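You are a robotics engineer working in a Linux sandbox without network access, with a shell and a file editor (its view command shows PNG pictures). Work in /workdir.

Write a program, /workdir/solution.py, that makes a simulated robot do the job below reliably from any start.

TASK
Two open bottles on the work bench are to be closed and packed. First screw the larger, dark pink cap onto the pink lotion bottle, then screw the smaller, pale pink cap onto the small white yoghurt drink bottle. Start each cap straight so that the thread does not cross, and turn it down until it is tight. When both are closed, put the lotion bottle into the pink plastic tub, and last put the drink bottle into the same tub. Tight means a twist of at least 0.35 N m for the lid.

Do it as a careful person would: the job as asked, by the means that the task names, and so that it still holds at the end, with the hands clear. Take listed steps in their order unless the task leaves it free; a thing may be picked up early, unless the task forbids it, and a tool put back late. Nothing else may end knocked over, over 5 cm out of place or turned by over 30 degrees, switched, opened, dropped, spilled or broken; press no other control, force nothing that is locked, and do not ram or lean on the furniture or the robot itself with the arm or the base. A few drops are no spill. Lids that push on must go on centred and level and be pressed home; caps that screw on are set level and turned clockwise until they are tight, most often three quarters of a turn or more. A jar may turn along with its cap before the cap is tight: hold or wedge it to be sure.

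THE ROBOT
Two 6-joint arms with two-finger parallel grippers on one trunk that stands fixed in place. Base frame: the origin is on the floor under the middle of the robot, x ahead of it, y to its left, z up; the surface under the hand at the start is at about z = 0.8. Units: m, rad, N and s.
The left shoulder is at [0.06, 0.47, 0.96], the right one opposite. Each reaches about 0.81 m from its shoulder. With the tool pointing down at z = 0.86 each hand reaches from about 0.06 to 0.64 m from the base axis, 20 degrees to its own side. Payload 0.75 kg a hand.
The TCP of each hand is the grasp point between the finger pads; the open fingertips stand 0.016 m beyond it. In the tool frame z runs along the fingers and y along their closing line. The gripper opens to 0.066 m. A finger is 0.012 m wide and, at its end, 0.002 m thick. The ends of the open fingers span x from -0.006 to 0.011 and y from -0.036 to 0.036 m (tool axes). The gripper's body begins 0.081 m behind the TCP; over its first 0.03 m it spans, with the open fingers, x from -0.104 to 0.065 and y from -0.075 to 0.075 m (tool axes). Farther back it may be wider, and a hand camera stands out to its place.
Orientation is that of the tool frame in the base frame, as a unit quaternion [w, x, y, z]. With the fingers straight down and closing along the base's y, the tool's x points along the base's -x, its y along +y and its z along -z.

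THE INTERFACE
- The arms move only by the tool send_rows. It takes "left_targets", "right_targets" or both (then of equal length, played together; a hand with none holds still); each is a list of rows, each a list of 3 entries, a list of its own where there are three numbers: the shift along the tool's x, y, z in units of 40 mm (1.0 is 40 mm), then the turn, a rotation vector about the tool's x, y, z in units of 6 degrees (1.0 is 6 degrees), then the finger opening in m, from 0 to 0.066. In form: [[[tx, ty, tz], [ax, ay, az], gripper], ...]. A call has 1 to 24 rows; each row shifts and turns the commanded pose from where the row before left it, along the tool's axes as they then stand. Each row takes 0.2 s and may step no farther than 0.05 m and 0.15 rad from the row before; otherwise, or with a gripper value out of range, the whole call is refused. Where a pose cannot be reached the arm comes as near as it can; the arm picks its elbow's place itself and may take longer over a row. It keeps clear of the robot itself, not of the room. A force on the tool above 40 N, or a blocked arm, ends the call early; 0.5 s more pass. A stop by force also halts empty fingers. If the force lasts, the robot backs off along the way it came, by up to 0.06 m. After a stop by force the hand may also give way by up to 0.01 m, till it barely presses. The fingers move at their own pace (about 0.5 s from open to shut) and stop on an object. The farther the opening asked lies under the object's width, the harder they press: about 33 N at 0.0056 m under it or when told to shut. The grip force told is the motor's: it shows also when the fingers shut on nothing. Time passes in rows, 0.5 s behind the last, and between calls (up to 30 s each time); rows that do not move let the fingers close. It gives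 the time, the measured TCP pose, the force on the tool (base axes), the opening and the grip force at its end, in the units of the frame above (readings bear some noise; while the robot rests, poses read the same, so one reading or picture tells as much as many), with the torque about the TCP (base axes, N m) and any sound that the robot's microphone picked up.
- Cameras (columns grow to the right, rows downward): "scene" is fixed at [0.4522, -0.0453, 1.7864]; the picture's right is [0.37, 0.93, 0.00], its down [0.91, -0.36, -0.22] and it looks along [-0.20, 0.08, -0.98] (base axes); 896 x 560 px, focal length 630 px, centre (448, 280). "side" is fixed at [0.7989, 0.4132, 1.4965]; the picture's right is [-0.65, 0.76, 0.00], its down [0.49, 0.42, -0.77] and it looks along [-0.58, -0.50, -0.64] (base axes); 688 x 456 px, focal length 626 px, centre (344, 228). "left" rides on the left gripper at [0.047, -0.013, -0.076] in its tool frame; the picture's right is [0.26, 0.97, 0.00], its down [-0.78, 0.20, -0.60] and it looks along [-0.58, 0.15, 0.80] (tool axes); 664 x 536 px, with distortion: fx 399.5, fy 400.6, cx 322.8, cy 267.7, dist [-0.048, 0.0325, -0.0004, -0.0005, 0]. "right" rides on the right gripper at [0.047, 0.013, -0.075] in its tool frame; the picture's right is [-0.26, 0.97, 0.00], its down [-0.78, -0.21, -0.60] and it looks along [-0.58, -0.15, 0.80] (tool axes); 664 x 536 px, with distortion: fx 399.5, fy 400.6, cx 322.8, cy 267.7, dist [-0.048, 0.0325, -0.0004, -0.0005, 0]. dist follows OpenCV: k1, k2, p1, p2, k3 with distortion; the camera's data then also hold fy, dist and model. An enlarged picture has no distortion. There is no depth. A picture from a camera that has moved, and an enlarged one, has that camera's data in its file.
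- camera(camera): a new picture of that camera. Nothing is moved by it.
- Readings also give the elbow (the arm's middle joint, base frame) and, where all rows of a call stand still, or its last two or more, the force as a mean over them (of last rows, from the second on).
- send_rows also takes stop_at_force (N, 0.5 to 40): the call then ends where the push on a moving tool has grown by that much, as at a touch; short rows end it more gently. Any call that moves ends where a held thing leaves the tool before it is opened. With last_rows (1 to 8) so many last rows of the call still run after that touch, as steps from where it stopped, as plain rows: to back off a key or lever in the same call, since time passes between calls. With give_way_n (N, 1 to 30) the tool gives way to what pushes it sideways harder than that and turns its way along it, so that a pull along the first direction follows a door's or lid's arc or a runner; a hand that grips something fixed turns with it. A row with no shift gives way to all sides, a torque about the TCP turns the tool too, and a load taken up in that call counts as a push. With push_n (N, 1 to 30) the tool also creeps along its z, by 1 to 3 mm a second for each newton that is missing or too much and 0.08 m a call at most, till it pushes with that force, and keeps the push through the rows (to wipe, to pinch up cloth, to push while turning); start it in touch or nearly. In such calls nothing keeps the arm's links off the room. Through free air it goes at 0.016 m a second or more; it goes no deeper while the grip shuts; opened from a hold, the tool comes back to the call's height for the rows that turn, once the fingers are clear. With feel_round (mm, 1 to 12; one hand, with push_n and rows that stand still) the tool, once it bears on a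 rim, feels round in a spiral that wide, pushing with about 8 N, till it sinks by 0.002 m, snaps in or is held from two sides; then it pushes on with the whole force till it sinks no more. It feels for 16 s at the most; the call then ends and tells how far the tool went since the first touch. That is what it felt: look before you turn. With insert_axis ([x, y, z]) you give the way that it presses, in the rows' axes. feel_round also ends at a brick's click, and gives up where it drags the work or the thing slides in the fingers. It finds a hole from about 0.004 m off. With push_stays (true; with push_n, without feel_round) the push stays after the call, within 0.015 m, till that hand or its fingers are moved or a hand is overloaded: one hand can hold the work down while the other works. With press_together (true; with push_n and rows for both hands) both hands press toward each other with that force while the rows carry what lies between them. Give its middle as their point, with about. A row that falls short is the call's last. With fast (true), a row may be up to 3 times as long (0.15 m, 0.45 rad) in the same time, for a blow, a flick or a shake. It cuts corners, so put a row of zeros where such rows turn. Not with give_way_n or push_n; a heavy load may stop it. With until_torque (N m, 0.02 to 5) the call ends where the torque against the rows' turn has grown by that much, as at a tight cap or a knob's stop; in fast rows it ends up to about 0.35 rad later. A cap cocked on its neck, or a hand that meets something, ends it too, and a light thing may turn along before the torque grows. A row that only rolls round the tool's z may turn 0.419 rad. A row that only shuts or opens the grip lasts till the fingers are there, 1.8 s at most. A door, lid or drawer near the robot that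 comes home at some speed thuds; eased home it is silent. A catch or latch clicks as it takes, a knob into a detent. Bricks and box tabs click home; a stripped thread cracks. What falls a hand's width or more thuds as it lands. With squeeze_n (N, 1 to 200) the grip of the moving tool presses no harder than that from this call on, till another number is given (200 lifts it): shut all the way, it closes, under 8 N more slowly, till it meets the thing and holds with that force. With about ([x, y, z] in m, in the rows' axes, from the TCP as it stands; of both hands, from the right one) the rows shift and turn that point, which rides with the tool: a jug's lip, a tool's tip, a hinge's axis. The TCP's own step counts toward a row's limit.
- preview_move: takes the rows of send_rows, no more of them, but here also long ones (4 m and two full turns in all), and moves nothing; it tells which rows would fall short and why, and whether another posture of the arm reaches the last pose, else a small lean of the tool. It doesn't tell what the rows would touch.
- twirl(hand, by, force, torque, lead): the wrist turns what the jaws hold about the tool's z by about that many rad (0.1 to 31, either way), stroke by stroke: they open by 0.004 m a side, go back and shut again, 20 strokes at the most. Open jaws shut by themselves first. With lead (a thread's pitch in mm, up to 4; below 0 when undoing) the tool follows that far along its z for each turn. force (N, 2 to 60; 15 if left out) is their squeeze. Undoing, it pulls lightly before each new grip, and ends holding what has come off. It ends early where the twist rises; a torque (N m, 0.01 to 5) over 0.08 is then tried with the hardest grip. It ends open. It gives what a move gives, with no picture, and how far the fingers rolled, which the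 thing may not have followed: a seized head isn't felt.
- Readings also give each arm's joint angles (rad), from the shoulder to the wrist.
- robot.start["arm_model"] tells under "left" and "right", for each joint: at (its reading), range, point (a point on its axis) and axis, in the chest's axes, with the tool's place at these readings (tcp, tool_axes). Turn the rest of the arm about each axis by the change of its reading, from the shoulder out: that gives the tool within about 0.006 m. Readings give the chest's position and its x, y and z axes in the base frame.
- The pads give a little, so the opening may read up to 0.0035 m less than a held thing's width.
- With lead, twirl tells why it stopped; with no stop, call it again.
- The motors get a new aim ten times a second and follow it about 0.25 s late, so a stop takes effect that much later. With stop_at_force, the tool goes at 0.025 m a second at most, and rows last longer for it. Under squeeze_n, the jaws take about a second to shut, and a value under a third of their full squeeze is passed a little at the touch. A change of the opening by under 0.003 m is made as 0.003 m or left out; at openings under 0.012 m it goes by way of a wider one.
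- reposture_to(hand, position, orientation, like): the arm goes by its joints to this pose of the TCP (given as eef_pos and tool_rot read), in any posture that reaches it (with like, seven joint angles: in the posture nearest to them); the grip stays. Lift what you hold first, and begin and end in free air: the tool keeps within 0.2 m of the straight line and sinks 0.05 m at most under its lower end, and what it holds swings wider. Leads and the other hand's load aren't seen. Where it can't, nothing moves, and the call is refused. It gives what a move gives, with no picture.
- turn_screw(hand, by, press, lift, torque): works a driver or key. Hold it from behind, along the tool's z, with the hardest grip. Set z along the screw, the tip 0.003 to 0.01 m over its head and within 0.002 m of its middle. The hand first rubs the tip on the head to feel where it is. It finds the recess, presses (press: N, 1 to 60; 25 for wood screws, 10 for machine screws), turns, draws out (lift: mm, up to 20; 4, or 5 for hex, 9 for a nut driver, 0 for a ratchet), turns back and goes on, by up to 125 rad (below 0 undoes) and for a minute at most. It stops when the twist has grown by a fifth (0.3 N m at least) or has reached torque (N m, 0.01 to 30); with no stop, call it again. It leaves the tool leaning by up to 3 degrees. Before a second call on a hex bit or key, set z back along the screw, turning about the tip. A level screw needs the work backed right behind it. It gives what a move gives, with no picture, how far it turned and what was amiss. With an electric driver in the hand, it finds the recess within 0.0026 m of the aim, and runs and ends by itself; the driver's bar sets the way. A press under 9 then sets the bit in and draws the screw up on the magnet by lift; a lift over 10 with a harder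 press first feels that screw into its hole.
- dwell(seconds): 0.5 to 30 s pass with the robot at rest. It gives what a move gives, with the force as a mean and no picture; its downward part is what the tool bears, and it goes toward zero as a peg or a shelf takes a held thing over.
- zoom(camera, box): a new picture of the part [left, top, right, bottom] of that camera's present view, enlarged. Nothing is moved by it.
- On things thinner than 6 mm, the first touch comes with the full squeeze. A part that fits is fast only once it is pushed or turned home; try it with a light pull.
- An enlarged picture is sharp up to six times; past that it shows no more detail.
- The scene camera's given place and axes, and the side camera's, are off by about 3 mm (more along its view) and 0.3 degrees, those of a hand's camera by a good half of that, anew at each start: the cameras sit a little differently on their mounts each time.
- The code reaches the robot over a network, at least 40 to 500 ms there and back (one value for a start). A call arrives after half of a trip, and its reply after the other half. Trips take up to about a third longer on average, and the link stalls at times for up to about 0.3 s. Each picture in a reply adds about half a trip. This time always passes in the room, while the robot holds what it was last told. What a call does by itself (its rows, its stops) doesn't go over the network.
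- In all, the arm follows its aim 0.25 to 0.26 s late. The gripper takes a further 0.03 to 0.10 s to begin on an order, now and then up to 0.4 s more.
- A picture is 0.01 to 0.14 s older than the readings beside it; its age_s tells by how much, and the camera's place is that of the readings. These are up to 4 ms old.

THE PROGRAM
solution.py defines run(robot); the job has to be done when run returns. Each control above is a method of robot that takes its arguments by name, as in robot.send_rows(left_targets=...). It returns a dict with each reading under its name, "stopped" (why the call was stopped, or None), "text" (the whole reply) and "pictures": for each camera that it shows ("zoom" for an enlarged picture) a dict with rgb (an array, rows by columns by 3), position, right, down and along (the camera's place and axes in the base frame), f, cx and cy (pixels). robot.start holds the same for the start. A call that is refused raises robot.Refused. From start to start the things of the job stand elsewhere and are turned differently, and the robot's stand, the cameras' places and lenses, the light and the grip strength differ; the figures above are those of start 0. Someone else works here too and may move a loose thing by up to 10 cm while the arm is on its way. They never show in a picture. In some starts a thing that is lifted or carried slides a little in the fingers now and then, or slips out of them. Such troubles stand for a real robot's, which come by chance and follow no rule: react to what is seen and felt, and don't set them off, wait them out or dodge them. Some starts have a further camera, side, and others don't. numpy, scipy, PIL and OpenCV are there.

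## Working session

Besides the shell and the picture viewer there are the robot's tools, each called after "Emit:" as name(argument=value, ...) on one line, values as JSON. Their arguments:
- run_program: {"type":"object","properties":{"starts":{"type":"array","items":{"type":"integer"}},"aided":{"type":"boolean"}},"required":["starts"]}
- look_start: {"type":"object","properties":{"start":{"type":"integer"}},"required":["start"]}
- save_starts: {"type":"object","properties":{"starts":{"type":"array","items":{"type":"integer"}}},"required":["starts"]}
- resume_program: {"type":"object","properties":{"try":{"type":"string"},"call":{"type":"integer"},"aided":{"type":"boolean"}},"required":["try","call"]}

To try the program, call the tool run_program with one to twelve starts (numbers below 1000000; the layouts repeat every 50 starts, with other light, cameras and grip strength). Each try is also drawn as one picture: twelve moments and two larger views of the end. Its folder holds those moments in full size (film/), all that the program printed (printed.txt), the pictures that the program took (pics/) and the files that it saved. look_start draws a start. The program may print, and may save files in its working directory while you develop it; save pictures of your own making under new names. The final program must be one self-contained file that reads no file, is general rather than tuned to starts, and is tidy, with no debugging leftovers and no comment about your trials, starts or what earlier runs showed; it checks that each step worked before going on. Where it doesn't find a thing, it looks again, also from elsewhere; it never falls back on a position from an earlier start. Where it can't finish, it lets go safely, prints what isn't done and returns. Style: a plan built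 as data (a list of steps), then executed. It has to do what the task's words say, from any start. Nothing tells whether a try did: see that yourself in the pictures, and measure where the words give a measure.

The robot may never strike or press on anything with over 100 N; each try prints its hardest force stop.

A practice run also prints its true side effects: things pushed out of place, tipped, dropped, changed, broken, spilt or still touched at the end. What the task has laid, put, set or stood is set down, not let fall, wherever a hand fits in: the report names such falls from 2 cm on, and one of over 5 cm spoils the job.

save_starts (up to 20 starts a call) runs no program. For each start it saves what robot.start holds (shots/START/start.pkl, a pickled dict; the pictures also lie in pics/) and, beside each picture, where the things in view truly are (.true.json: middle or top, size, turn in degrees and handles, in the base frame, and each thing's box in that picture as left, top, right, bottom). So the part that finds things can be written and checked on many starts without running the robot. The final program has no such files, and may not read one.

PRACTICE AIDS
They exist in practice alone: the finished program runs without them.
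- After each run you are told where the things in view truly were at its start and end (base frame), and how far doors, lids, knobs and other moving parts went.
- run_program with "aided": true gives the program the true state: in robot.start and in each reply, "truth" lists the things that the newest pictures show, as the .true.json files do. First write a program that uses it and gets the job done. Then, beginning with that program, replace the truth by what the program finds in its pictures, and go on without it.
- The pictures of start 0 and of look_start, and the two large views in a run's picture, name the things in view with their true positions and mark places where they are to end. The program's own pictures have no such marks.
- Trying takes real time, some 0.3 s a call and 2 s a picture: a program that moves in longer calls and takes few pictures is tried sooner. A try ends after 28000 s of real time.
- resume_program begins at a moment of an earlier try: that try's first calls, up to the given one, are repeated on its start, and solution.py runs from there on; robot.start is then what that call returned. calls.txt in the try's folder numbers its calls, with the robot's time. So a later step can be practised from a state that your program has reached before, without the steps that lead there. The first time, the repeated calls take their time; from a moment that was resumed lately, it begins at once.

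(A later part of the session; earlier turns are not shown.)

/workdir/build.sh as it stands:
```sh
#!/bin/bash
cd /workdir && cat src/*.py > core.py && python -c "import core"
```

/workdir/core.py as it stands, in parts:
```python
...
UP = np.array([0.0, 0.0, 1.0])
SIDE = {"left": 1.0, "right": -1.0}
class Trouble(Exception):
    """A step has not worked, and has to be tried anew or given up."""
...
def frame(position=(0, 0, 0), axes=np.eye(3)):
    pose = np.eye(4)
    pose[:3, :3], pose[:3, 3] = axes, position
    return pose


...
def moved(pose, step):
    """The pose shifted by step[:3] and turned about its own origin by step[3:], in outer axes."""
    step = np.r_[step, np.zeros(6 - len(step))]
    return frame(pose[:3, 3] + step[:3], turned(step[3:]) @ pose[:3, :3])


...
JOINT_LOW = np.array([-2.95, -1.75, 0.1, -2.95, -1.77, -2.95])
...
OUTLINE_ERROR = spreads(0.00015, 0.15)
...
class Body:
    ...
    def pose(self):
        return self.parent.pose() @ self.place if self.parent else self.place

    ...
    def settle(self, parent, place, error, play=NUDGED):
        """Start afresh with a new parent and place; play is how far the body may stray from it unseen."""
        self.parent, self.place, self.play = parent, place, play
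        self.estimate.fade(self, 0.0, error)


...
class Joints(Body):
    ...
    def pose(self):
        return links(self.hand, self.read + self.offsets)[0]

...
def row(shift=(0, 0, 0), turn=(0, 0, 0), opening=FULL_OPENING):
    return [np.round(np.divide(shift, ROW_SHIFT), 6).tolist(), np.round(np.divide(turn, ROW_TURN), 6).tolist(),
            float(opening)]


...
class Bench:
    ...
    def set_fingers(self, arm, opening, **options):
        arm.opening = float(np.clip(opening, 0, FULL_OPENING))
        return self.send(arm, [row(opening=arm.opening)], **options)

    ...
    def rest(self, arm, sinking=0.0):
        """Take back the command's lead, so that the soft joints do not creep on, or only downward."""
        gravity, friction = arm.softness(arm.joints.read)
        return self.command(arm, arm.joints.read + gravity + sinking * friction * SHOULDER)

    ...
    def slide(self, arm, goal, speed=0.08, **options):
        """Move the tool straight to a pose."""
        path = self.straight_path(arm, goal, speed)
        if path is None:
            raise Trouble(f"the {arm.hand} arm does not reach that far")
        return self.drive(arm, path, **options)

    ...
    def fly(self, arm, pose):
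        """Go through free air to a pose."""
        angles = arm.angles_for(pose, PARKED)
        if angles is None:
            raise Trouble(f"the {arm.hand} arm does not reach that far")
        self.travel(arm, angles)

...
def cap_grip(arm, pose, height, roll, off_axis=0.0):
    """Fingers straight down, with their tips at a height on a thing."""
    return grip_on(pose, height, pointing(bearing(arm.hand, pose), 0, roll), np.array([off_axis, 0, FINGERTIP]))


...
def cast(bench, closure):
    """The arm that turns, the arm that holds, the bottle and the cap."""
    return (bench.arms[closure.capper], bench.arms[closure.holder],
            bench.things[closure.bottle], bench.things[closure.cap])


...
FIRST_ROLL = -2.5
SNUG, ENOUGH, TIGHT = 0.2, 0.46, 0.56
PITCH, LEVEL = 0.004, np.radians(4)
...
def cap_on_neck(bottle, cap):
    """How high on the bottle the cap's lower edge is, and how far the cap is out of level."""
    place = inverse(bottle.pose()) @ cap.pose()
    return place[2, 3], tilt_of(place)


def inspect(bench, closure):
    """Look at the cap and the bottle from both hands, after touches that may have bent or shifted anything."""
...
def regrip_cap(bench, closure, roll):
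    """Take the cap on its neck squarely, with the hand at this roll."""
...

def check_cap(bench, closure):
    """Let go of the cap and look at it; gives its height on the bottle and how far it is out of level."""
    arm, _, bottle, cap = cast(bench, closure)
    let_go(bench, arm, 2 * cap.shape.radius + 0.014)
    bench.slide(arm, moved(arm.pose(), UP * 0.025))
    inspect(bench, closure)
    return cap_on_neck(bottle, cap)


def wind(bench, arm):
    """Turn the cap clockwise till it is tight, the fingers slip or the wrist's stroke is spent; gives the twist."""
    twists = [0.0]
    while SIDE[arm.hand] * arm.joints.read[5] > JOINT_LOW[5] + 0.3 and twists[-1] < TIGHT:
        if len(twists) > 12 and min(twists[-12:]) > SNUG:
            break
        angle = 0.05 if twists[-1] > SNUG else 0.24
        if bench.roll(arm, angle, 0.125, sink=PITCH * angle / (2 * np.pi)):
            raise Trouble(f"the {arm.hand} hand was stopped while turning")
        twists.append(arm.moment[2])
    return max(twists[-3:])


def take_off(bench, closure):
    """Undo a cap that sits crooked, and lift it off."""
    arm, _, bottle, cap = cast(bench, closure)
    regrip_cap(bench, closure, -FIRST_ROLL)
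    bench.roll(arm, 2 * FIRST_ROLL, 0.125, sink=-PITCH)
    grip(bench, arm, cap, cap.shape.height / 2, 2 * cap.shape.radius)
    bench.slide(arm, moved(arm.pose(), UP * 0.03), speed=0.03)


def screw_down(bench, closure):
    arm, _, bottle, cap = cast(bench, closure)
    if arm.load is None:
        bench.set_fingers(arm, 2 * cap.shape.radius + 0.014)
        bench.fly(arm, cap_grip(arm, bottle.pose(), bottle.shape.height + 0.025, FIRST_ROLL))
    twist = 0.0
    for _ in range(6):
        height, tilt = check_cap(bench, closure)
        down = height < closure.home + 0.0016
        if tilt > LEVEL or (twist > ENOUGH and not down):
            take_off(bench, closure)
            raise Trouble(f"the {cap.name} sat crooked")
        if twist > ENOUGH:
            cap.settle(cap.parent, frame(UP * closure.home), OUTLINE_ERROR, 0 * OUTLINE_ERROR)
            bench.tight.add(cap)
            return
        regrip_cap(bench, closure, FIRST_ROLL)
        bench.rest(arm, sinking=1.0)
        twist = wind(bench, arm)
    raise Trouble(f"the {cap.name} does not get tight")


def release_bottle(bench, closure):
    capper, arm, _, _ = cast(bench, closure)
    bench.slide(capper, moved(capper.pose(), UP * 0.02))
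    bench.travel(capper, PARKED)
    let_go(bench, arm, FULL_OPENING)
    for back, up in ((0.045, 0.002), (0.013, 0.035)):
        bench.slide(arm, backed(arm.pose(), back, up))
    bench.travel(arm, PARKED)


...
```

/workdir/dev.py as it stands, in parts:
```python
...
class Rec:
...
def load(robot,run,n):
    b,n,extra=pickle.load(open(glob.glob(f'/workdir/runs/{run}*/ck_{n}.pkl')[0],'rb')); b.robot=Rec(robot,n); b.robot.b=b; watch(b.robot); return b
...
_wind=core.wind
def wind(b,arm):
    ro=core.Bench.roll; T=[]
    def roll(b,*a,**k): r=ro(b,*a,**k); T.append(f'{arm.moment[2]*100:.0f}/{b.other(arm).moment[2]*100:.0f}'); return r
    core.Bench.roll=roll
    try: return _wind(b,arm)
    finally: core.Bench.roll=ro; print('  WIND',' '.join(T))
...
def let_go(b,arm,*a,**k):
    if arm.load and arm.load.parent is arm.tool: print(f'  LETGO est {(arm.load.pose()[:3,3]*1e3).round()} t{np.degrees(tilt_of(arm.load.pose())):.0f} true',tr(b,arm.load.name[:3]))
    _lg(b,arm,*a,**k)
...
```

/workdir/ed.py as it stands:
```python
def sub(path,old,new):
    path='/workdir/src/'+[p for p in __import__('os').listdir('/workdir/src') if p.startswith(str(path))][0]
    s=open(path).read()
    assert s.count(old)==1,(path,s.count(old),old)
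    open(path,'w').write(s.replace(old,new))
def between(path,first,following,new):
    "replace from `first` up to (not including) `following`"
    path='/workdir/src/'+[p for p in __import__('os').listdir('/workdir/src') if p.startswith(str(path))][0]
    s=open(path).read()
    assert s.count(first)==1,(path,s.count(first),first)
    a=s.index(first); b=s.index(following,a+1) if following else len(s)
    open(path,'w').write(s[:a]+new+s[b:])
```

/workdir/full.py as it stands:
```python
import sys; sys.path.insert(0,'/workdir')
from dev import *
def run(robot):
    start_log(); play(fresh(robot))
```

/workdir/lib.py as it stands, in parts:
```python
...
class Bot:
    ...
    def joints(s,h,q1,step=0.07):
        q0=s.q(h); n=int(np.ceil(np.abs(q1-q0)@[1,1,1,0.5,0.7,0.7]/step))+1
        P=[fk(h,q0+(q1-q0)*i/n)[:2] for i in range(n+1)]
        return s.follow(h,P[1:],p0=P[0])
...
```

```bash
cd /workdir; cat src/20_shapes.py src/40_vision.py
```

```text
# ---------------------------------------------------------------- shapes

# The way in which the colour changes along an edge's normal, in the channels of a View:
# (not wooden, pink, bright). An outline takes its kind from what lies behind it.
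ANY, TO_WOOD = (0, 0, 0), (-0.6, -1, 0)
PINKER, PALER, BRIGHTER, DARKER = (0, 1, 0), (0, -1, 0), (0, 0, 1), (0, 0, -1)
CIRCLE = np.linspace(-np.pi, np.pi, 120, endpoint=False)


def edge_table(points, normals, change, line):
    """Rows of: point, normal of the plane through edge and eye, colour change, number of the line."""
    return np.c_[points, normals, np.tile((*change, line), (len(points), 1))]


def on_circle(radius, height, angles):
    return np.stack(np.broadcast_arrays(radius * np.cos(angles), radius * np.sin(angles), height), -1)


def corner(radius, height, rounding, first, last):
    angles = np.radians(np.linspace(first, last, 8))
    return list(zip(radius + rounding * np.cos(angles), height + rounding * np.sin(angles)))


class Round:
    """A turned shape that stands on its origin.

    profile: (radius, height) from the foot up. rings: (radius, height, colour change upward), where
    TO_WOOD stands for a sharp end of the shape. paint: (radius, height, least and most pink).
    """

    def __init__(self, profile, rings, paint):
        self.profile = np.array(profile, float) / 1000
        self.radius, self.height = self.profile.max(0)
        self.rings = [(radius / 1000, height / 1000, change) for radius, height, change in rings]
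        self.paint = np.array(paint, float) / (1000, 1000, 1, 1)
        run = np.r_[0, np.cumsum(np.linalg.norm(np.diff(self.profile, axis=0), axis=1))]
        fine = np.stack([np.interp(np.arange(0, run[-1], 0.0004), run, c) for c in self.profile.T], 1)
        self.surface = np.c_[fine, unit(np.gradient(fine, axis=0)[:, ::-1] * (1, -1))]

    def distance(self, points):
        height = points[..., 2]
        side = np.hypot(points[..., 0], points[..., 1]) - np.interp(height, *self.profile.T[::-1])
        end = np.abs(height - self.height / 2) - self.height / 2
        return np.hypot(np.maximum(side, 0), np.maximum(end, 0)) + np.minimum(np.maximum(side, end), 0)

    def hull(self):
        heights = np.linspace(0, self.height, int(self.height / 0.012) + 2)[:, None]
        return on_circle(np.interp(heights, *self.profile.T[::-1]), heights, CIRCLE[::8]).reshape(-1, 3)

    def open_to(self, points, eye):
        along = unit(eye - points)[:, None] * np.geomspace(0.0015, 0.13, 20)[:, None]
        return self.distance(points[:, None] + along).min(1) > -0.0004

    def skin(self, eye):
        rows = np.repeat(self.paint, 20, 0)
        points = on_circle(rows[:, 0], rows[:, 1], np.tile(CIRCLE[::6], len(self.paint)))
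        facing = self.distance(points + 0.003 * unit(eye - points)) > self.distance(points) + 0.0012
        return np.c_[points, rows[:, 2:]][facing & self.open_to(points, eye)]

    def silhouette(self, eye):
        """Where the line of sight grazes the surface."""
        radius, height, out, up = self.surface.T
        fixed, swing = out * radius + up * (height - eye[2]), out * np.hypot(eye[0], eye[1])
        rows = np.flatnonzero(np.abs(fixed) < 0.999 * np.abs(swing))
        angles = np.arccos(fixed[rows] / swing[rows])
        facing = fixed[:, None] - swing[:, None] * np.cos(CIRCLE)
        row, column = np.nonzero(facing[:-1] * facing[1:] < 0)
        rows = np.r_[rows, rows, row + facing[row, column] / (facing[row, column] - facing[row + 1, column])]
        angles = np.r_[angles, -angles, CIRCLE[column]] + np.arctan2(eye[1], eye[0])
        radius, height, out, up = (np.interp(rows, np.arange(len(c)), c) for c in self.surface.T)
        return edge_table(on_circle(radius, height, angles), unit(on_circle(out, up, angles)), TO_WOOD, 0)

    def edges(self, eye):
        spokes = on_circle(1.0, 0.0, CIRCLE)
        tables = [self.silhouette(eye)]
        for line, (radius, height, change) in enumerate(self.rings, 1):
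            points = on_circle(radius, height, CIRCLE)
            normals = unit(np.cross(points - eye, np.cross(UP, spokes)))
            normals *= np.sign(normals[:, 2:])
            front = (unit(eye - points) * spokes).sum(1)
            if change == TO_WOOD:
                normals *= np.sign((normals * spokes).sum(1))[:, None]
                shown = (front < 0) == ((height > self.height / 2) == (eye[2] > height))
            else:
                shown = front > 0.25
            tables.append(edge_table(points, normals, change, line)[shown])
        table = np.vstack(tables)
        table = table[self.open_to(table[:, :3], eye)]
        behind = unit(table[:, :3] - eye)[:, None] * np.geomspace(0.0015, 0.13, 20)[:, None]
        on_itself = self.distance((table[:, :3] + 0.0007 * table[:, 3:6])[:, None] + behind).min(1) < 0
        table[on_itself & (table[:, 6] != 0), 6:9] = ANY
        return table[~(on_itself & (table[:, 9] == 0))]


class Tub:
    """An open box with rounded corners and sloping walls that stands on its origin."""

    height, floor, wall, radius = 0.152, 0.004, 0.003, 0.102
    foot, top = np.array([0.0775, 0.0425, 0.015]), np.array([0.0925, 0.0575, 0.0238])
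    pink = (0.4, 0.9)

    def section(self, height):
        """Where the corners' centres lie at a height, and their radius."""
        sizes = self.foot + (self.top - self.foot) * np.clip(np.asarray(height)[..., None] / self.height, 0, 1)
        return sizes[..., :2] - sizes[..., 2:], sizes[..., 2]

    def beside(self, points):
        """How far points lie outside the walls' outer face."""
        half, rounding = self.section(points[..., 2])
        gap = np.abs(points[..., :2]) - half
        return np.linalg.norm(np.maximum(gap, 0), axis=-1) + np.minimum(gap.max(-1), 0) - rounding

    def distance(self, points):
        beside, over = self.beside(points), points[..., 2] - self.height
        side = np.maximum(beside, np.minimum(-beside - self.wall, points[..., 2] - self.floor))
        return np.where(over > 0, np.hypot(np.maximum(side, 0), over), side)

    def loop(self, height, inset=0.0):
        """Points round the wall at a height, and the level outward direction at each."""
        half, rounding = self.section(height)
        points, spokes = [], []
        for quarter, sign in enumerate(np.array([(1, 1), (-1, 1), (-1, -1), (1, -1)])):
            out = on_circle(1.0, 0.0, (quarter + np.linspace(0, 1, 9)) * np.pi / 2)
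            bend = np.r_[half * sign, height] + out * (rounding - inset)
            run = np.cross(UP, out[-1]) * 2 * half[quarter % 2]
            share = np.linspace(0, 1, 20 if quarter % 2 else 36)[1:-1, None]
            points += [bend, bend[-1] + share * run]
            spokes += [out, np.tile(out[-1], (len(share), 1))]
        return np.vstack(points), np.vstack(spokes)

    def hull(self):
        return np.vstack([self.loop(height)[0][::3] for height in (0, self.height)])

    def skin(self, eye):
        points = np.vstack([self.loop(height, 0.008)[0][::6] for height in (0.02, self.height - 0.01)])
        return np.c_[points, np.tile(self.pink, (len(points), 1))]

    def edges(self, eye):
        (rim, spokes), foot = self.loop(self.height), self.loop(0.002)[0]
        tangents = np.cross(UP, spokes)
        faces = unit(np.cross(tangents, rim - foot))
        front = ((eye - rim) * faces).sum(1) > 0
        upper = ~front if eye[2] > self.height else front

        def line(points, away, shown, change, number):
            normals = unit(np.cross(points - eye, tangents))
            normals *= np.sign((normals * away).sum(1))[:, None]
            return edge_table(points, normals, change, number)[shown]

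        tables = [line(rim, rim - foot, upper, TO_WOOD, 0), line(foot, foot - rim, front, TO_WOOD, 1)]
        if eye[2] > self.height:
            tables.append(line(self.loop(self.height, self.wall)[0], spokes, front, BRIGHTER, 2))
        for i in np.flatnonzero(front != np.roll(front, 1)):
            points = foot[i] + np.linspace(0.1, 0.9, 30)[:, None] * (rim[i] - foot[i])
            normal = unit(np.cross(rim[i] - eye, rim[i] - foot[i]))
            tables.append(edge_table(points, np.tile(normal * np.sign(normal @ spokes[i]), (30, 1)), TO_WOOD, 3))
        return np.vstack(tables)


LOTION = Round(
    corner(21, 4, 4, -90, 0) + [(25, 17.9), (25.25, 18), (25.25, 68), (25, 68.1), (25, 77), (24.7, 80), (23.5, 82.6),
                                (21.4, 85), (19.1, 87.4), (16.8, 90.3), (16, 92), (16, 93.7), (18.5, 93.9),
                                (18.8, 95), (18.5, 96.2), (16, 96.4), (16, 116)],
    rings=[(16, 116, TO_WOOD), (14.85, 116.5, DARKER), (25.25, 68, PALER), (25.3, 64.5, PINKER),
           (25.25, 21.5, PALER), (25.3, 18, PINKER), (16, 96.3, PALER), (18.7, 94, PINKER)],
    paint=[(25, 73, 0.15, 0.35), (21.4, 85, 0.15, 0.35), (17.5, 96.3, 0.35, 1.1), (16, 108, 0.15, 0.4)])
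DRINK = Round(
    corner(19, 4, 4, -90, 0) + [(23.3, 5), (23.3, 22), (22.8, 27), (21.3, 33), (20.6, 38), (20.65, 42), (21.7, 48),
                                (23.15, 55), (23.3, 57), (23.3, 68.5), (22.8, 69), (22.1, 72), (19.95, 77),
                                (15, 88), (14.1, 90.5), (14, 92), (14, 103)],
    rings=[(14, 102.9, TO_WOOD), (14, 102.9, DARKER), (23.3, 68.7, PALER), (23.3, 5, PINKER)],
    paint=[(20, 77, -0.05, 0.13), (16.8, 84, -0.05, 0.13), (14, 97, -0.05, 0.17)])
BIG_CAP = Round(
    [(19.2, 0), (19, 18.5)] + corner(17.8, 18.8, 1.2, 0, 90),
    rings=[(19.1, 0.3, TO_WOOD), (18.55, 19.4, BRIGHTER)],
    paint=[(6, 20, 0.55, 1.5), (15, 20, 0.55, 1.5), (19.1, 10, 0.55, 1.5)])
SMALL_CAP = Round(
    [(16.85, 0), (16.75, 4)] + corner(14.2, 7.8, 2.2, 0, 90),
    rings=[(16.85, 0.15, TO_WOOD), (15.5, 9.4, BRIGHTER)],
    paint=[(5, 10, 0.33, 0.7), (12, 10, 0.33, 0.7), (16.75, 4, 0.33, 0.7)])
TUB = Tub()
TUB_RIM = TUB.loop(TUB.height, TUB.wall)[0]

# The hand as tapering blocks in the tool frame: two cuts (z, least x, most x, least y, most y) each.
# A finger's y counts outward from half the opening. The right hand is the left one's mirror image.
FINGER_BLOCKS = [((15.7, -1.5, 8.5, 0, 2), (-22, -16, 16.1, 3, 18.2)),
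                 ((-22, -16, 16.1, 3, 18.2), (-50, -28, 22, 5, 28)),
                 ((-50, -28, 22, 5, 28), (-80, -28, 22, 5, 28))]
PALM_BLOCKS = [((-80, -32, 22, -75, 75), (-98, -32, 22, -75, 75)),
               ((-98, -40, 14, -24, 24), (-138, -40, 14, -24, 24)),
               ((-97, -117, -40, -22, 22), (-140, -117, -40, -22, 22)),
               ((-72, 36, 65, -26, -2), (-95, 22, 65, -26, 0)),
               ((-138, -32, 32, -32, 32), (-225, -32, 32, -32, 32))]
FINGER_CORNERS = np.array([(-1.44, -0.07, 15.7), (8.5, -0.07, 15.7), (8.5, 1.9, 15.7), (-1.44, 1.9, 15.7),
                           (-14.7, 3.54, -22), (15, 3, -22), (16.1, 18.2, -22), (-16, 17, -22)]) / 1000
FINGERTIP, EMPTY, FULL_OPENING, LINK_RADIUS = 0.0157, 0.02, 0.066, 0.04


def block_points(block, spacing=10):
    """Points all over the faces of a block."""
    near, far = np.array(block, float)
    sizes = (far[2] - far[1], far[4] - far[3], near[0] - far[0])
    u, v, w = (c.ravel() for c in np.meshgrid(*(np.linspace(0, 1, int(size / spacing) + 2) for size in sizes)))
    z, x0, x1, y0, y1 = (near + w[:, None] * (far - near)).T
    on_face = (u % 1 == 0) | (v % 1 == 0) | (w % 1 == 0)
    return np.c_[x0 + u * (x1 - x0), y0 + v * (y1 - y0), z][on_face] / 1000


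FINGER_PARTS = [block_points(block) for block in FINGER_BLOCKS]
PALM_PARTS = [block_points(block) for block in PALM_BLOCKS]


class Hand:
    """The gripper's shape in the tool frame, at some opening."""

    def __init__(self, hand, opening):
        self.mirror, self.opening = np.array([1, SIDE[hand], 1]), opening
        self.parts = ([self.finger(part, side) for part in FINGER_PARTS for side in (1, -1)]
                      + [part * self.mirror for part in PALM_PARTS])

    def finger(self, points, side):
        return (points + (0, self.opening / 2, 0)) * (1, side, 1)

    def hull(self):
        return np.vstack(self.parts)

    def distance(self, points):
        x, y, z = np.moveaxis(points * self.mirror * 1000, -1, 0)
        nearest = np.inf
        for blocks, across in ((FINGER_BLOCKS, np.abs(y) - self.opening * 500), (PALM_BLOCKS, y)):
            for near, far in blocks:
                x0, x1, y0, y1 = (np.interp(z, (far[0], near[0]), (far[i], near[i])) for i in range(1, 5))
                gaps = np.maximum([x0 - x, y0 - across, far[0] - z], [x - x1, across - y1, z - near[0]])
                nearest = np.minimum(nearest, np.linalg.norm(np.maximum(gaps, 0), axis=0) + np.minimum(gaps.max(0), 0))
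        return nearest / 1000

    def edges(self, eye):
        """The outlines of the two fingers' ends."""
        tables = []
        for side, i, j in itertools.product((1, -1), range(4), (0, 1)):
            corners = self.finger(FINGER_CORNERS, side)
            start, end = corners[i], corners[(i + 1) % 4 if j else i + 4]
            normal = unit(np.cross(start - eye, end - eye))
            normal *= np.sign(normal @ (start - corners.mean(0)))
            if ((corners - start) @ normal).max() < 1e-5:
                points = np.linspace(start, end, int(np.linalg.norm(end - start) / 0.001) + 1)[1:-1]
                tables.append(edge_table(points, np.tile(normal, (len(points), 1)), BRIGHTER, 0))
        return np.vstack(tables)


# ---------------------------------------------------------------- pictures

# From relative changes of red, green and blue to the channels: not wooden, pink, bright.
CHANNELS = np.array([(0, -3, 3), (1, -2, 1), (1 / 3, 1 / 3, 1 / 3)], np.float32).T
BLACK = 15.0
CLEAR_BENCH = np.array([(0.25, -0.3), (0.6, 0.22)])


def camera_pose(picture):
    axes = np.array([picture["right"], picture["down"], picture["along"]], float).T
    return frame(picture["position"], Rotation.from_matrix(axes).as_matrix())


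def sample(image, pixels):
    flat = pixels.reshape(-1, 2).astype(np.float32)
    padded = np.pad(flat, ((0, -len(flat) % 1024), (0, 0))).reshape(-1, 1024, 2)
    values = cv2.remap(image, padded, None, cv2.INTER_LINEAR, borderMode=cv2.BORDER_REPLICATE)
    return values.reshape(-1, *image.shape[2:])[:len(flat)].reshape(*pixels.shape[:-1], *image.shape[2:])


class View:
    """One picture, with the body of the camera that took it."""

    def __init__(self, picture, camera, wood):
        self.camera, self.pose = camera, camera.pose()
        self.focal = np.array([picture["f"], picture.get("fy", picture["f"])])
        self.centre = np.array([picture["cx"], picture["cy"]]) - 0.5
        self.lens = np.array(picture.get("dist", np.zeros(5)), float)
        self.colours = cv2.GaussianBlur(picture["rgb"].astype(np.float32), (0, 0), 0.7) + BLACK
        self.size = np.array(self.colours.shape[1::-1])
        self.robot_range = np.full(self.colours.shape[:2], 99, np.float32)
        self.wood = self.bench_colour(wood)
        self.channels = np.log(self.colours / self.wood) @ CHANNELS
        self.smoothed = {}

    @property
    def eye(self):
        return self.pose[:3, 3]

    def project(self, points):
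        """Pixels of points; those beside or behind the camera land far outside the picture."""
        ahead = inward(self.pose, points)
        flat = ahead[..., :2] / np.maximum(ahead[..., 2:], 1e-4)
        if self.lens.any():
            k1, k2, p1, p2, k3 = self.lens
            x, y = np.moveaxis(np.clip(flat, -1.6, 1.6), -1, 0)
            r2 = x * x + y * y
            scale = 1 + r2 * (k1 + r2 * (k2 + r2 * k3))
            flat = np.stack([x * scale + 2 * p1 * x * y + p2 * (r2 + 2 * x * x),
                             y * scale + p1 * (r2 + 2 * y * y) + 2 * p2 * x * y], -1)
        return np.where(ahead[..., 2:] > 1e-4, np.clip(flat * self.focal + self.centre, -9999, 9999), -9999)

    def holds(self, pixels):
        return ((pixels > 2) & (pixels < self.size - 3)).all(-1)

    def bench_colour(self, otherwise):
        x, y = np.meshgrid(*(np.arange(low, high, 0.008) for low, high in CLEAR_BENCH.T))
        pixels = self.project(np.c_[x.ravel(), y.ravel(), np.full(x.size, BENCH)])
        red, green, blue = (colours := sample(self.colours, pixels)).T
        woody = self.holds(pixels) & (red > 0.95 * green) & (red < 1.45 * green) & (blue < 0.92 * green) & (green > 80)
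        return np.median(colours[woody], 0) if woody.sum() > 100 else otherwise

    def cover(self, points, margin):
        """Mark a convex part of the robot, with a margin in metres."""
        ahead = inward(self.pose, points)
        points = points[np.abs(ahead[:, :2]).max(1) < 1.5 * ahead[:, 2]]
        if len(points) > 2:
            nearest = np.linalg.norm(points - self.eye, axis=1)
            hull = cv2.convexHull(self.project(points).round().astype(np.int32))
            layer = np.zeros(self.robot_range.shape, np.uint8)
            cv2.fillConvexPoly(layer, hull, 1)
            cv2.polylines(layer, [hull], True, 1, int(min(2 * margin * self.focal[0] / nearest.mean(), 200)) + 1)
            self.robot_range[layer > 0] = np.minimum(self.robot_range[layer > 0], nearest.min())

    def slopes(self, blur):
        """The channels' rates of change to the right and downward, over about `blur` pixels."""
        if blur not in self.smoothed:
            smooth = cv2.GaussianBlur(self.channels, (0, 0), 0.7 * blur)
            self.smoothed[blur] = [cv2.Sobel(smooth, cv2.CV_32F, *way) * blur / 3 for way in ((1, 0), (0, 1))]
        return self.smoothed[blur]


def crossed(thing, points, directions):
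    """Which rays from the points pass through a thing."""
    pose, shape = thing.pose(), thing.shape
    size = np.hypot(shape.radius, shape.height / 2)
    to_middle = outward(pose, UP * shape.height / 2) - points
    run = (to_middle * directions).sum(1)
    near = (np.linalg.norm(to_middle - run[:, None] * directions, axis=1) < size) & (run > -size)
    runs = np.maximum(run[near, None] + np.linspace(-size, size, 48), 0.003)
    along = points[near, None] + directions[near, None] * runs[..., None]
    near[near] = shape.distance(inward(pose, along)).min(1) < size / 48
    return near


class Outline:
    """The edges of a shape at a pose that a view should show, given the other things."""

    def __init__(self, view, shape, pose, others, most=240):
        table = shape.edges(inward(pose, view.eye))
        pixels = view.project(outward(pose, table[:, :3]))
        gap = max(2.0, 4 * np.ptp(np.clip(pixels, 0, view.size), axis=0).max() / most)
        table = table[np.unique(np.c_[pixels // gap, table[:, 9]], axis=0, return_index=True)[1]]
        points, normals, change = outward(pose, table[:, :3]), table[:, 3:6] @ pose[:3, :3].T, table[:, 6:9]
        pixels, rays = view.project(points), unit(points - view.eye)
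        ranges = np.linalg.norm(points - view.eye, axis=1)
        robot = sample(view.robot_range, pixels.round())
        shown = view.holds(pixels) & (robot > ranges + 0.003)
        landing = (points + rays * ((BENCH - points[:, 2:]) / np.minimum(rays[:, 2:], -1e-6)))[:, :2]
        on_wood = (robot > 9) & ((landing > CLEAR_BENCH[0]) & (landing < CLEAR_BENCH[1])).all(1)
        for other in others:
            shown &= ~crossed(other, points, -rays)
            on_wood &= ~crossed(other, points, rays)
        change[(change[:, 0] != 0) & ~on_wood] = ANY
        self.share = shown.mean()
        self.points, self.normals, self.change, self.pixels, self.ranges, rays = (
            a[shown] for a in (points, normals, change, pixels, ranges, rays))
        across = unit(view.project(self.points + 1e-4 * np.cross(self.normals, rays)) - self.pixels)[:, ::-1] * (1, -1)
        scale = ((view.project(self.points + 1e-5 * self.normals) - self.pixels) * across).sum(1) / 1e-5
        self.across, self.scale = across * np.sign(scale)[:, None], np.abs(scale)

    def __len__(self):
        return len(self.points)

    def response(self, slope):
        """How strongly changes of colour, one row an edge point, are of the kind expected."""
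        expected = (slope * self.change[:, None]).sum(-1)
        return np.where(self.change.any(1)[:, None], expected, np.linalg.norm(slope * (0.7, 0.7, 0.7), axis=-1))

    def measure(self, view, reach):
        """How many pixels from each point the likeliest edge lies, and its strength."""
        offsets = np.arange(-np.ceil(2.5 * reach) - 2, np.ceil(2.5 * reach) + 2.1, 0.5)
        lines = self.pixels[:, None] + self.across[:, None] * offsets[:, None]
        along = (self.across[:, ::-1] * (1, -1))[:, None]
        colours = sum(sample(view.colours, lines + shift * along) for shift in (-1.5, 0, 1.5))
        strength = self.response((colours[:, 4:] - colours[:, :-4]) / colours.mean(1, keepdims=True) @ CHANNELS)
        lines, offsets = lines[:, 3:-3], offsets[3:-3]
        before, here, after = strength[:, :-2], strength[:, 1:-1], strength[:, 2:]
        usable = view.holds(lines) & (sample(view.robot_range, lines.round()) > self.ranges[:, None] + 0.003)
        merit = ((here >= before) & (here > after) & usable) * np.sqrt(np.maximum(here, 0))
        best = (np.arange(len(self)), (merit * np.exp(-0.35 * (offsets / reach) ** 2)).argmax(1))
        bend = np.minimum(before - 2 * here + after, -1e-6)[best]
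        found = merit[best] > 0
        return (offsets[best[1]] + 0.25 * (before - after)[best] / bend) * found, here[best] * found


def paint_fits(view, skin, pixels):
    """From 0 to 1: how well the colour at each pixel suits the skin point that it stands for."""
    figure, pink, _ = np.moveaxis(sample(view.channels, pixels), -1, 0)
    beyond = np.maximum(np.maximum(skin[:, 3:4] - pink, pink - skin[:, 4:5]), 0)
    return np.exp(-(beyond / 0.12) ** 2) * np.clip(figure / 0.25, 0, 1)


def shown_skin(view, shape, pose, others):
    skin = shape.skin(inward(pose, view.eye))
    skin[:, :3] = points = outward(pose, skin[:, :3])
    pixels = view.project(points)
    shown = view.holds(pixels) & (sample(view.robot_range, pixels.round()) > np.linalg.norm(points - view.eye, axis=1))
    for other in others:
        shown &= ~crossed(other, points, unit(view.eye - points))
    return skin[shown]


def promise(view, shape, pose, others, steps, blur):
    """A rough score for each of many small steps from a pose."""
    outline, skin = Outline(view, shape, pose, others, most=70), shown_skin(view, shape, pose, others)
    if len(outline) < 8:
        return np.zeros(len(steps))

    def pixels_of(points):
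        return view.project(points[:, None] + steps[:, :3] + np.cross(steps[:, 3:], (points - pose[:3, 3])[:, None]))

    pixels = pixels_of(outline.points)
    slope = sum(sample(image, pixels) * outline.across[:, None, i:i + 1] for i, image in enumerate(view.slopes(blur)))
    score = (np.clip(outline.response(slope) / 0.3, -0.2, 1) * view.holds(pixels)).mean(0)
    skin = skin[::len(skin) // 24 + 1]
    return score * (0.3 + 0.7 * paint_fits(view, skin, pixels_of(skin[:, :3])).mean(0)) if len(skin) else score


@dataclass
class Match:
    """A shape laid over a view: its pose and covariance, and how well it fits."""
    pose: np.ndarray
    covariance: np.ndarray
    outline: Outline
    fit: float = 0.0
    paint: float = 0.0

    @property
    def in_view(self):
        return len(self.outline) >= 20 and self.outline.share > 0.15

    @property
    def good(self):
        return self.in_view and self.fit > 0.5 and self.paint > 0.5


def refine(view, shape, pose, others, expected, covariance, reach):
    """Draw a shape from a first pose onto the edges, held back toward the pose expected."""
    stiffness = np.linalg.inv(covariance)
    for reach in np.r_[np.geomspace(reach, 1.5, int(2.5 * np.log(reach))), 1.2, 1.2]:
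        outline = Outline(view, shape, pose, others)
        if len(outline) < 8:
            return Match(pose, covariance, outline)
        gaps, strengths = outline.measure(view, reach)
        rows = outline.scale[:, None] * np.c_[outline.normals, np.cross(outline.points - pose[:3, 3], outline.normals)]
        noise = np.hypot(0.4 * reach, 0.00015 * outline.scale)
        trust = np.clip(strengths / 0.15, 0, 1) ** 2 * min(1, 25 / len(outline)) / noise**2
        pull, step = stiffness @ step_between(pose, expected), np.zeros(6)
        for _ in range(5):
            weights = trust / (1 + ((gaps - rows @ step) / (1.5 * noise)) ** 2) ** 2
            information = rows.T @ (rows * weights[:, None]) + stiffness
            step = np.linalg.solve(information, rows.T @ (weights * gaps) + pull)
        pose = moved(pose, step)
    outline.hits = (strengths > 0.05) & (np.abs(gaps - rows @ step) < 1.5 * noise)
    outline.gaps, outline.strengths = gaps - rows @ step, strengths
    skin = shown_skin(view, shape, pose, others) if hasattr(shape, "skin") else []
    paint = paint_fits(view, skin, view.project(skin[:, None, :3])).mean() if len(skin) > 3 else 1.0
    return Match(pose, np.linalg.inv(information), outline, outline.hits.mean(), paint)


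def match_near(view, shape, expected, covariance, others):
    """Find a shape within the covariance of the pose expected."""
    middle = outward(expected, UP * shape.height / 2)
    ray, distance = unit(middle - view.eye), np.linalg.norm(middle - view.eye)
    sideways = unit(np.cross(ray, view.pose[:3, 1]))
    size, scale = np.hypot(shape.radius, shape.height / 2), view.focal[0] / distance
    to_pixels = scale * np.array([[*sideways, 0, 0, 0], [*np.cross(ray, sideways), 0, 0, 0], [0, 0, 0, *ray * size / 2]])
    to_pixels = to_pixels @ lever(middle - expected[:3, 3])
    spread = to_pixels @ covariance @ to_pixels.T
    sigmas = np.sqrt(np.diag(spread))
    if sigmas.max() < 1.5:
        return refine(view, shape, expected, others, expected, covariance, 3)
    blur = int(np.clip(max(scale * shape.radius / 8, sigmas.max() / 12), 2, 6))
    counts = np.minimum(3.5 * sigmas // blur, (40, 40, 3))
    grid = blur * np.stack(np.meshgrid(*(np.arange(-n, n + 1) for n in counts)), -1).reshape(-1, 3)
    scaled = grid @ np.linalg.inv(spread)
    surprise = (scaled * grid).sum(1)
    steps, surprise = (scaled @ to_pixels @ covariance)[surprise < 16], surprise[surprise < 16]
    best = (promise(view, shape, expected, others, steps, blur) - 0.005 * surprise).argmax()
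    return refine(view, shape, moved(expected, steps[best]), others, expected, covariance, 1.5 * blur + 2)
```

```bash
cd /workdir; ls runs | tail -12; ls runs/040*; cat runs/040*/log.txt | cut -c1-260 | tail -70; cat solution.py
```

```text
033_start7
034_start0
034_start7
035_start0
036_start0
037_start0
038_start1
038_start2
038_start3
038_start4
039_start4
040_start4
calls.txt
film
film.png
log.txt
ov
pics
printed.txt
solution.py
  187_right sma:0.89/0.96/1.00 dri:0.81/0.98/0.37 lot:0.92/1.00/0.12  est [-0.1  0.  -4.2] t0.6 bt0.3 true [ 0.  0. -4.] ct0 bt0 bz800
  188_left sma:0.71/0.94/0.73 dri:0.80/1.00/0.38 tub:0.91/1.00/0.29  est [ 0.1 -0.  -3.6] t0.5 bt0.4 true [ 0.  0. -4.] ct0 bt0 bz800
  191_right sma:0.90/0.97/1.00 dri:0.81/0.99/0.36 lot:0.90/1.00/0.14  est [ 0.   0.  -3.7] t0.6 bt0.4 true [ 0.  0. -4.] ct0 bt0 bz800
rest 199 tip [-0.  -0.2 96.1] w 0.032 M 0.03 hM 0.0 q6 -2.474 dri 379,-66,800 y-142 t0 | sma 379,-65,899 y64 t0
roll 200 tip [-0.1  0.1 95.9] w 0.032 M 0.11 hM 0.06 q6 -2.246 dri 379,-66,800 y-142 t0 | sma 379,-66,899 y51 t0
roll 201 tip [-0.   0.4 95.6] w 0.032 M 0.08 hM 0.03 q6 -2.006 dri 379,-66,800 y-142 t0 | sma 379,-66,899 y37 t0
roll 202 tip [-0.1  0.6 95.5] w 0.032 M 0.06 hM 0.06 q6 -1.769 dri 378,-66,800 y-142 t0 | sma 378,-66,899 y24 t0
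roll 203 tip [ 0.2  0.9 95.4] w 0.032 M 0.06 hM 0.01 q6 -1.525 dri 378,-66,800 y-142 t0 | sma 378,-66,899 y10 t0
roll 204 tip [ 0.3  0.9 95.2] w 0.032 M 0.12 hM -0.05 q6 -1.285 dri 378,-66,800 y-142 t0 | sma 378,-66,899 y-4 t0
roll 205 tip [ 0.3  0.9 95.1] w 0.032 M 0.07 hM -0.01 q6 -1.045 dri 378,-66,800 y-142 t1 | sma 378,-66,898 y-18 t1
roll 206 tip [ 0.3  1.  95. ] w 0.032 M 0.07 hM -0.15 q6 -0.807 dri 378,-66,800 y-142 t1 | sma 378,-66,898 y-31 t1
roll 207 tip [ 0.4  1.  94.7] w 0.032 M 0.05 hM -0.12 q6 -0.563 dri 378,-66,800 y-142 t1 | sma 378,-66,898 y-45 t1
roll 208 tip [ 0.3  1.2 94.6] w 0.032 M 0.09 hM -0.21 q6 -0.319 dri 378,-66,800 y-142 t1 | sma 377,-66,898 y-59 t1
roll 209 tip [ 0.3  1.2 94.4] w 0.032 M 0.03 hM -0.06 q6 -0.081 dri 378,-66,800 y-142 t1 | sma 377,-66,898 y-73 t1
roll 210 tip [ 0.3  1.1 94.3] w 0.032 M 0.08 hM -0.18 q6 0.156 dri 379,-66,800 y-142 t1 | sma 377,-65,898 y-86 t2
roll 211 tip [ 0.4  1.  94.1] w 0.032 M 0.09 hM -0.24 q6 0.397 dri 379,-66,800 y-142 t2 | sma 377,-65,897 y-100 t2
roll 212 tip [ 0.3  0.9 94. ] w 0.032 M 0.06 hM -0.2 q6 0.634 dri 379,-66,800 y-142 t2 | sma 377,-65,897 y-114 t2
roll 213 tip [ 0.4  1.  93.6] w 0.032 M 0.07 hM -0.2 q6 0.876 dri 379,-66,800 y-142 t2 | sma 378,-65,897 y-128 t2
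roll 214 tip [ 0.4  1.  93.6] w 0.032 M 0.07 hM -0.11 q6 1.124 dri 379,-66,800 y-142 t2 | sma 378,-65,897 y-142 t2
roll 215 tip [ 0.4  0.9 93.4] w 0.032 M 0.06 hM -0.07 q6 1.36 dri 379,-66,800 y-142 t2 | sma 378,-64,897 y-155 t2
roll 216 tip [ 0.6  0.8 93.3] w 0.032 M 0.05 hM -0.02 q6 1.595 dri 379,-66,800 y-142 t2 | sma 378,-64,897 y-169 t2
roll 217 tip [ 0.5  0.4 93.3] w 0.0317 M 0.21 hM -0.03 q6 1.83 dri 379,-66,800 y-142 t2 | sma 378,-64,896 y178 t2
roll 218 tip [ 0.4  0.4 93.2] w 0.0317 M 0.37 hM -0.08 q6 1.869 dri 379,-66,800 y-142 t2 | sma 378,-64,896 y176 t2
roll 219 tip [ 0.5  0.4 93.1] w 0.0317 M 0.37 hM -0.17 q6 1.923 dri 379,-66,800 y-142 t2 | sma 378,-64,896 y173 t2
roll 220 tip [ 0.4  0.3 93.2] w 0.0317 M 0.44 hM -0.24 q6 1.963 dri 379,-66,800 y-142 t2 | sma 378,-64,896 y171 t2
roll 221 tip [ 0.3  0.4 93.1] w 0.0317 M 0.47 hM -0.28 q6 2.012 dri 379,-66,800 y-142 t2 | sma 378,-64,896 y169 t2
roll 222 tip [ 0.3  0.6 93.1] w 0.0317 M 0.57 hM -0.24 q6 2.059 dri 379,-66,800 y-142 t2 | sma 378,-64,896 y167 t2
roll 223 tip [ 0.1  0.8 93.1] w 0.0317 M 0.6 hM -0.24 q6 2.104 dri 379,-66,800 y-142 t2 | sma 378,-65,896 y166 t2
roll 224 tip [-0.3  1.1 93.1] w 0.032 M 0.68 hM -0.29 q6 2.153 dri 379,-66,800 y-142 t2 | sma 378,-65,896 y164 t2
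roll 225 tip [-0.4  1.4 93.1] w 0.032 M 0.64 hM -0.41 q6 2.199 dri 379,-66,800 y-142 t2 | sma 378,-65,896 y163 t2
roll 226 tip [-0.5  1.9 93.1] w 0.032 M 0.68 hM -0.32 q6 2.246 dri 379,-66,800 y-142 t2 | sma 378,-65,896 y162 t2
roll 227 tip [-0.7  2.7 93.1] w 0.0322 M 0.67 hM -0.3 q6 2.301 dri 379,-66,800 y-142 t2 | sma 377,-66,896 y162 t2
roll 228 tip [-0.4  3.7 93.1] w 0.0322 M 0.33 hM -0.01 q6 2.36 dri 378,-67,800 y-142 t2 | sma 377,-66,896 y162 t2
roll 229 tip [-0.3  4.1 93.1] w 0.0322 M 0.62 hM -0.42 q6 2.404 dri 378,-67,800 y-142 t2 | sma 376,-66,896 y161 t2
  233_right sma:0.90/1.00/1.00 dri:0.69/1.00/0.30  est [ 0.3 -0.1 -6.2] t0.3 bt1.3 true [-1.  1. -7.] ct1 bt1 bz800
  234_left sma:0.72/0.96/0.74 dri:0.79/0.94/0.40 tub:0.84/1.00/0.29  est [ 0.5 -0.2 -6. ] t0.1 bt1.8 true [-1.  1. -7.] ct1 bt1 bz800
  237_right sma:0.90/0.99/1.00 dri:0.78/1.00/0.34 lot:0.91/1.00/0.13  est [ 0.4 -0.1 -6.1] t0.1 bt1.6 true [-1.  1. -7.] ct1 bt1 bz800
rest 245 tip [-0.2 -0.1 97.7] w 0.0324 M 0.02 hM 0.0 q6 -2.45 dri 378,-66,800 y-142 t1 | sma 377,-65,896 y162 t1
roll 246 tip [-0.1  0.4 97.6] w 0.0322 M 0.76 hM -0.42 q6 -2.261 dri 378,-66,800 y-143 t1 | sma 377,-65,896 y159 t1
roll 247 tip [-0.1  0.4 97.6] w 0.0322 M 0.7 hM -0.47 q6 -2.207 dri 378,-66,800 y-143 t1 | sma 377,-66,896 y156 t1
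roll 248 tip [-0.   0.5 97.6] w 0.0322 M 0.73 hM -0.5 q6 -2.154 dri 378,-66,800 y-143 t1 | sma 377,-66,896 y153 t1
roll 249 tip [-0.3  0.8 97.6] w 0.0322 M 0.82 hM -0.45 q6 -2.109 dri 377,-66,800 y-144 t2 | sma 376,-65,896 y152 t2
roll 250 tip [-0.5  1.4 97.7] w 0.0322 M 0.74 hM -0.49 q6 -2.058 dri 377,-66,800 y-146 t2 | sma 376,-65,896 y150 t2
roll 251 tip [-1.4  2.  97.7] w 0.0322 M 0.67 hM -0.51 q6 -2.003 dri 376,-65,800 y-149 t2 | sma 375,-64,896 y147 t2
roll 252 tip [-2.7  2.4 97.8] w 0.0322 M 0.45 hM -0.32 q6 -1.934 dri 375,-65,800 y-153 t1 | sma 374,-64,896 y143 t1
roll 253 tip [-4.   3.1 97.9] w 0.0322 M 0.38 hM -0.28 q6 -1.886 dri 374,-64,800 y-156 t1 | sma 373,-63,896 y140 t1
roll 254 tip [-5.   3.6 97.9] w 0.0322 M 0.32 hM -0.18 q6 -1.833 dri 373,-63,800 y-159 t1 | sma 372,-63,896 y137 t1
roll 255 tip [-5.2  3.5 97.9] w 0.0322 M 0.46 hM -0.34 q6 -1.791 dri 373,-63,800 y-161 t1 | sma 372,-62,896 y135 t1
roll 256 tip [-5.3  3.6 98. ] w 0.0322 M 0.57 hM -0.26 q6 -1.745 dri 373,-63,800 y-164 t1 | sma 372,-62,896 y132 t1
roll 257 tip [-5.6  4.2 98.4] w 0.0322 M 0.58 hM -0.39 q6 -1.698 dri 372,-62,800 y-166 t1 | sma 371,-62,896 y130 t1
roll 258 tip [-6.2  4.6 98.5] w 0.0322 M 0.38 hM -0.2 q6 -1.635 dri 371,-61,800 y-170 t0 | sma 371,-61,896 y126 t0
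  262_right sma:0.83/1.00/0.70 dri:0.93/0.86/0.22  est [ 0.3 -0.  -6. ] t0.7 bt0.9 true [ 0.  0. -7.] ct0 bt0 bz800
  263_left sma:0.55/0.20/0.74 dri:0.36/0.78/0.39 tub:0.88/1.00/0.29  est [ 0.3 -0.  -6. ] t0.7 bt0.9 true [ 0.  0. -7.] ct0 bt0 bz800
import sys; sys.path.insert(0,'/workdir')
from dev import *
from core import *
def run(robot):
    start_log(); b=load(robot,'038_start4',183); c=DRINK_CLOSURE
    arm,hold,bot,cap=cast(b,c)
    def rep(t):
        tip=inward(bot.pose(),outward(arm.pose(),UP*FINGERTIP))*1e3
        print(t,b.robot.n,'tip',tip.round(1),'w',arm.width,'M',arm.moment[2],'hM',hold.moment[2],'q6',round(arm.joints.read[5],3),tr(b,'sma','dri'))
    for stroke in range(2):
        check_cap(b,c); regrip_cap(b,c,FIRST_ROLL); b.rest(arm,sinking=1.0); rep('rest')
        n=0
        while n<12 and arm.joints.read[5]<2.7 and abs(arm.moment[2])<0.85:
            slow=arm.moment[2]>0.2 or n>0; n+=slow; a=0.05 if slow else 0.24
            b.roll(arm,a,0.125,sink=PITCH*a/6.28); rep('roll')
    check_cap(b,c)
```

```bash
cd /workdir; grep -h -E "WIND|=== " runs/037*/log.txt runs/038*/log.txt | cut -c1-330 | grep -B1 WIND
```

```text
=== screw the large cap tight call 80 t 108.8
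  WIND 10/-15 7/-2 10/-13 10/-10 13/-6 6/-3 9/-8 8/-6 13/-12 10/-8 6/-7 10/-13 12/-7 8/-3 8/-2 3/-7 12/-6 17/-12 46/-32 56/-37
--
=== screw the small cap tight call 203 t 252.7
  WIND 15/-3 54/-33 44/-27 43/-28 41/-21 31/-14 19/-14 67/-51
--
=== screw the large cap tight call 86 t 125.8
  WIND 2/-3 9/0 12/-15 3/-10 11/-19 4/-18 5/-21 9/-12 4/-14 8/-10 1/-7 7/-2 13/9 2/12 1/6 -1/-2 4/0 17/-5 40/-25 55/-36 54/-31 65/-38
--
=== screw the small cap tight call 190 t 252.4
  WIND 9/-6 2/-4 8/-5 1/-4 4/-10 3/-11 8/3 5/2 2/-2 5/3 13/-6 8/-2 10/-5 14/-6 6/4 7/2 8/4 16/5 20/-5 40/-29 40/-31 52/-38 52/-41 63/-47
--
=== screw the large cap tight call 77 t 119.0
  WIND 4/-12 5/-10 7/-10 6/-9 5/-11 3/-12 7/-7 11/-2 3/-5 4/-2 0/2 8/1 7/-5 8/-10 10/-8 17/-6 15/-13 27/-15 33/-16 36/-22 45/-28 48/-29 58/-29
--
=== screw the small cap tight call 183 t 263.8
  WIND 38/-35 23/-23 17/-17 42/-29 49/-33 45/-30 42/-26 35/-17 23/-15 9/-8 42/-21 35/-27 39/-27 33/-30 23/-26 23/-14 18/-8 48/-42 55/-56 48/-43 39/-39 43/-48 17/-26 41/-35 37/-27 36/-32 37/-35 45/-44 42/-41 52/-50 32/-34 34/-25 27/-13 17/-9 28/-11 36/-19 52/-34 56/-35
```

```bash
cd /workdir; ls runs/040_start4/pics | tail; cat runs/040_start4/printed.txt | head -30; tail -5 runs/040_start4/calls.txt | cut -c1-300; python3 - <<'E'
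import json,glob
f=sorted(glob.glob('/workdir/runs/040_start4/pics/*.true.json'))
print(len(f))
if f: print(json.dumps(json.load(open(f[-1])))[:2500])
E
```

```text
270_right.json
270_right.png
271_left.json
271_left.png
275_right.json
275_right.png
301_right.json
301_right.png
302_left.json
302_left.png
259 352.3 s send_rows
260 353.5 s send_rows
261 355.1 s send_rows
262 355.4 s camera
263 355.9 s camera
0
```

```bash
cd /workdir; cat ed.py; python3 - <<'E'
from ed import *
between(90,'def wind(bench, arm):','def take_off(bench, closure):','''def wind(bench, arm, snug):
    """Turn the cap clockwise till it is tight, the fingers slip or the wrist's stroke is spent; gives the twist."""
    twists, latest = [0.0], 0.0
    while SIDE[arm.hand] * arm.joints.read[5] > JOINT_LOW[5] + 0.3 and twists[-1] < TIGHT:
        if len(twists) > 12 and min(twists[-12:]) > SNUG:
            break
        angle = 0.05 if max(latest, *twists[-3:]) > SNUG or (snug and len(twists) < 6) else 0.24
        if bench.roll(arm, angle, 0.125, sink=PITCH * angle / (2 * np.pi)):
            raise Trouble(f"the {arm.hand} hand was stopped while turning")
        twists.append((latest + arm.moment[2]) / 2)
        latest = arm.moment[2]
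    return max(twists[-4:])


''')
between(90,'def screw_down(bench, closure):','def release_bottle(bench, closure):','''def screw_down(bench, closure):
    """Turn stroke by stroke, till the cap is down and has borne the full twist under two grips in a row."""
    arm, _, bottle, cap = cast(bench, closure)
    if arm.load is None:
        bench.set_fingers(arm, 2 * cap.shape.radius + 0.014)
        bench.fly(arm, cap_grip(arm, bottle.pose(), bottle.shape.height + 0.025, FIRST_ROLL))
    borne = 0
    for _ in range(7):
        height, tilt = check_cap(bench, closure)
        if tilt > LEVEL:
            break
        regrip_cap(bench, closure, FIRST_ROLL)
        bench.rest(arm, sinking=1.0)
        borne = borne + 1 if wind(bench, arm, borne > 0) > ENOUGH else 0
        if borne == 2:
            break
    else:
        raise Trouble(f"the {cap.name} does not get tight")
    leave_cap(bench, closure)
    if tilt > LEVEL or height > closure.home + 0.0013:
        take_off(bench, closure)
        raise Trouble(f"the {cap.name} sat crooked")
    cap.settle(cap.parent, frame(UP * closure.home), OUTLINE_ERROR, 0 * OUTLINE_ERROR)
    bench.tight.add(cap)


''')
between(90,'def check_cap(bench, closure):','def wind(bench, arm, snug):','''def leave_cap(bench, closure):
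    arm, _, _, cap = cast(bench, closure)
    if arm.load:
        let_go(bench, arm, 2 * cap.shape.radius + 0.014)
        bench.slide(arm, moved(arm.pose(), UP * 0.025))


''')
sub(90,'''        height, tilt = check_cap(bench, closure)
''','''        leave_cap(bench, closure)
        inspect(bench, closure)
        height, tilt = cap_on_neck(bottle, cap)
''')
sub(90,'SNUG, ENOUGH, TIGHT = 0.2, 0.46, 0.56','SNUG, ENOUGH, TIGHT = 0.2, 0.47, 0.58')
E
sed -i 's/def wind(b,arm):/def wind(b,arm,*a):/; s/try: return _wind(b,arm)/try: return _wind(b,arm,*a)/' dev.py
./build.sh; cp full.py solution.py; grep -h ^END runs/038*/log.txt | cut -c1-60
```

```text
def sub(path,old,new):
    path='/workdir/src/'+[p for p in __import__('os').listdir('/workdir/src') if p.startswith(str(path))][0]
    s=open(path).read()
    assert s.count(old)==1,(path,s.count(old),old)
    open(path,'w').write(s.replace(old,new))
def between(path,first,following,new):
    "replace from `first` up to (not including) `following`"
    path='/workdir/src/'+[p for p in __import__('os').listdir('/workdir/src') if p.startswith(str(path))][0]
    s=open(path).read()
    assert s.count(first)==1,(path,s.count(first),first)
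    a=s.index(first); b=s.index(following,a+1) if following else len(s)
    open(path,'w').write(s[:a]+new+s[b:])
END 46 56.2 lot 425,-37,800 y-82 t0 | dri 428,-135,800 y75 t
END 451 538.6 lot 429,123,800 y-64 t0 | dri 365,-54,799 y171
END 342 436.9 lot 524,-48,804 y62 t0 | dri 550,-107,804 y-16
END 432 658.3 lot 612,-46,804 y130 t0 | dri 595,-100,804 y17
```

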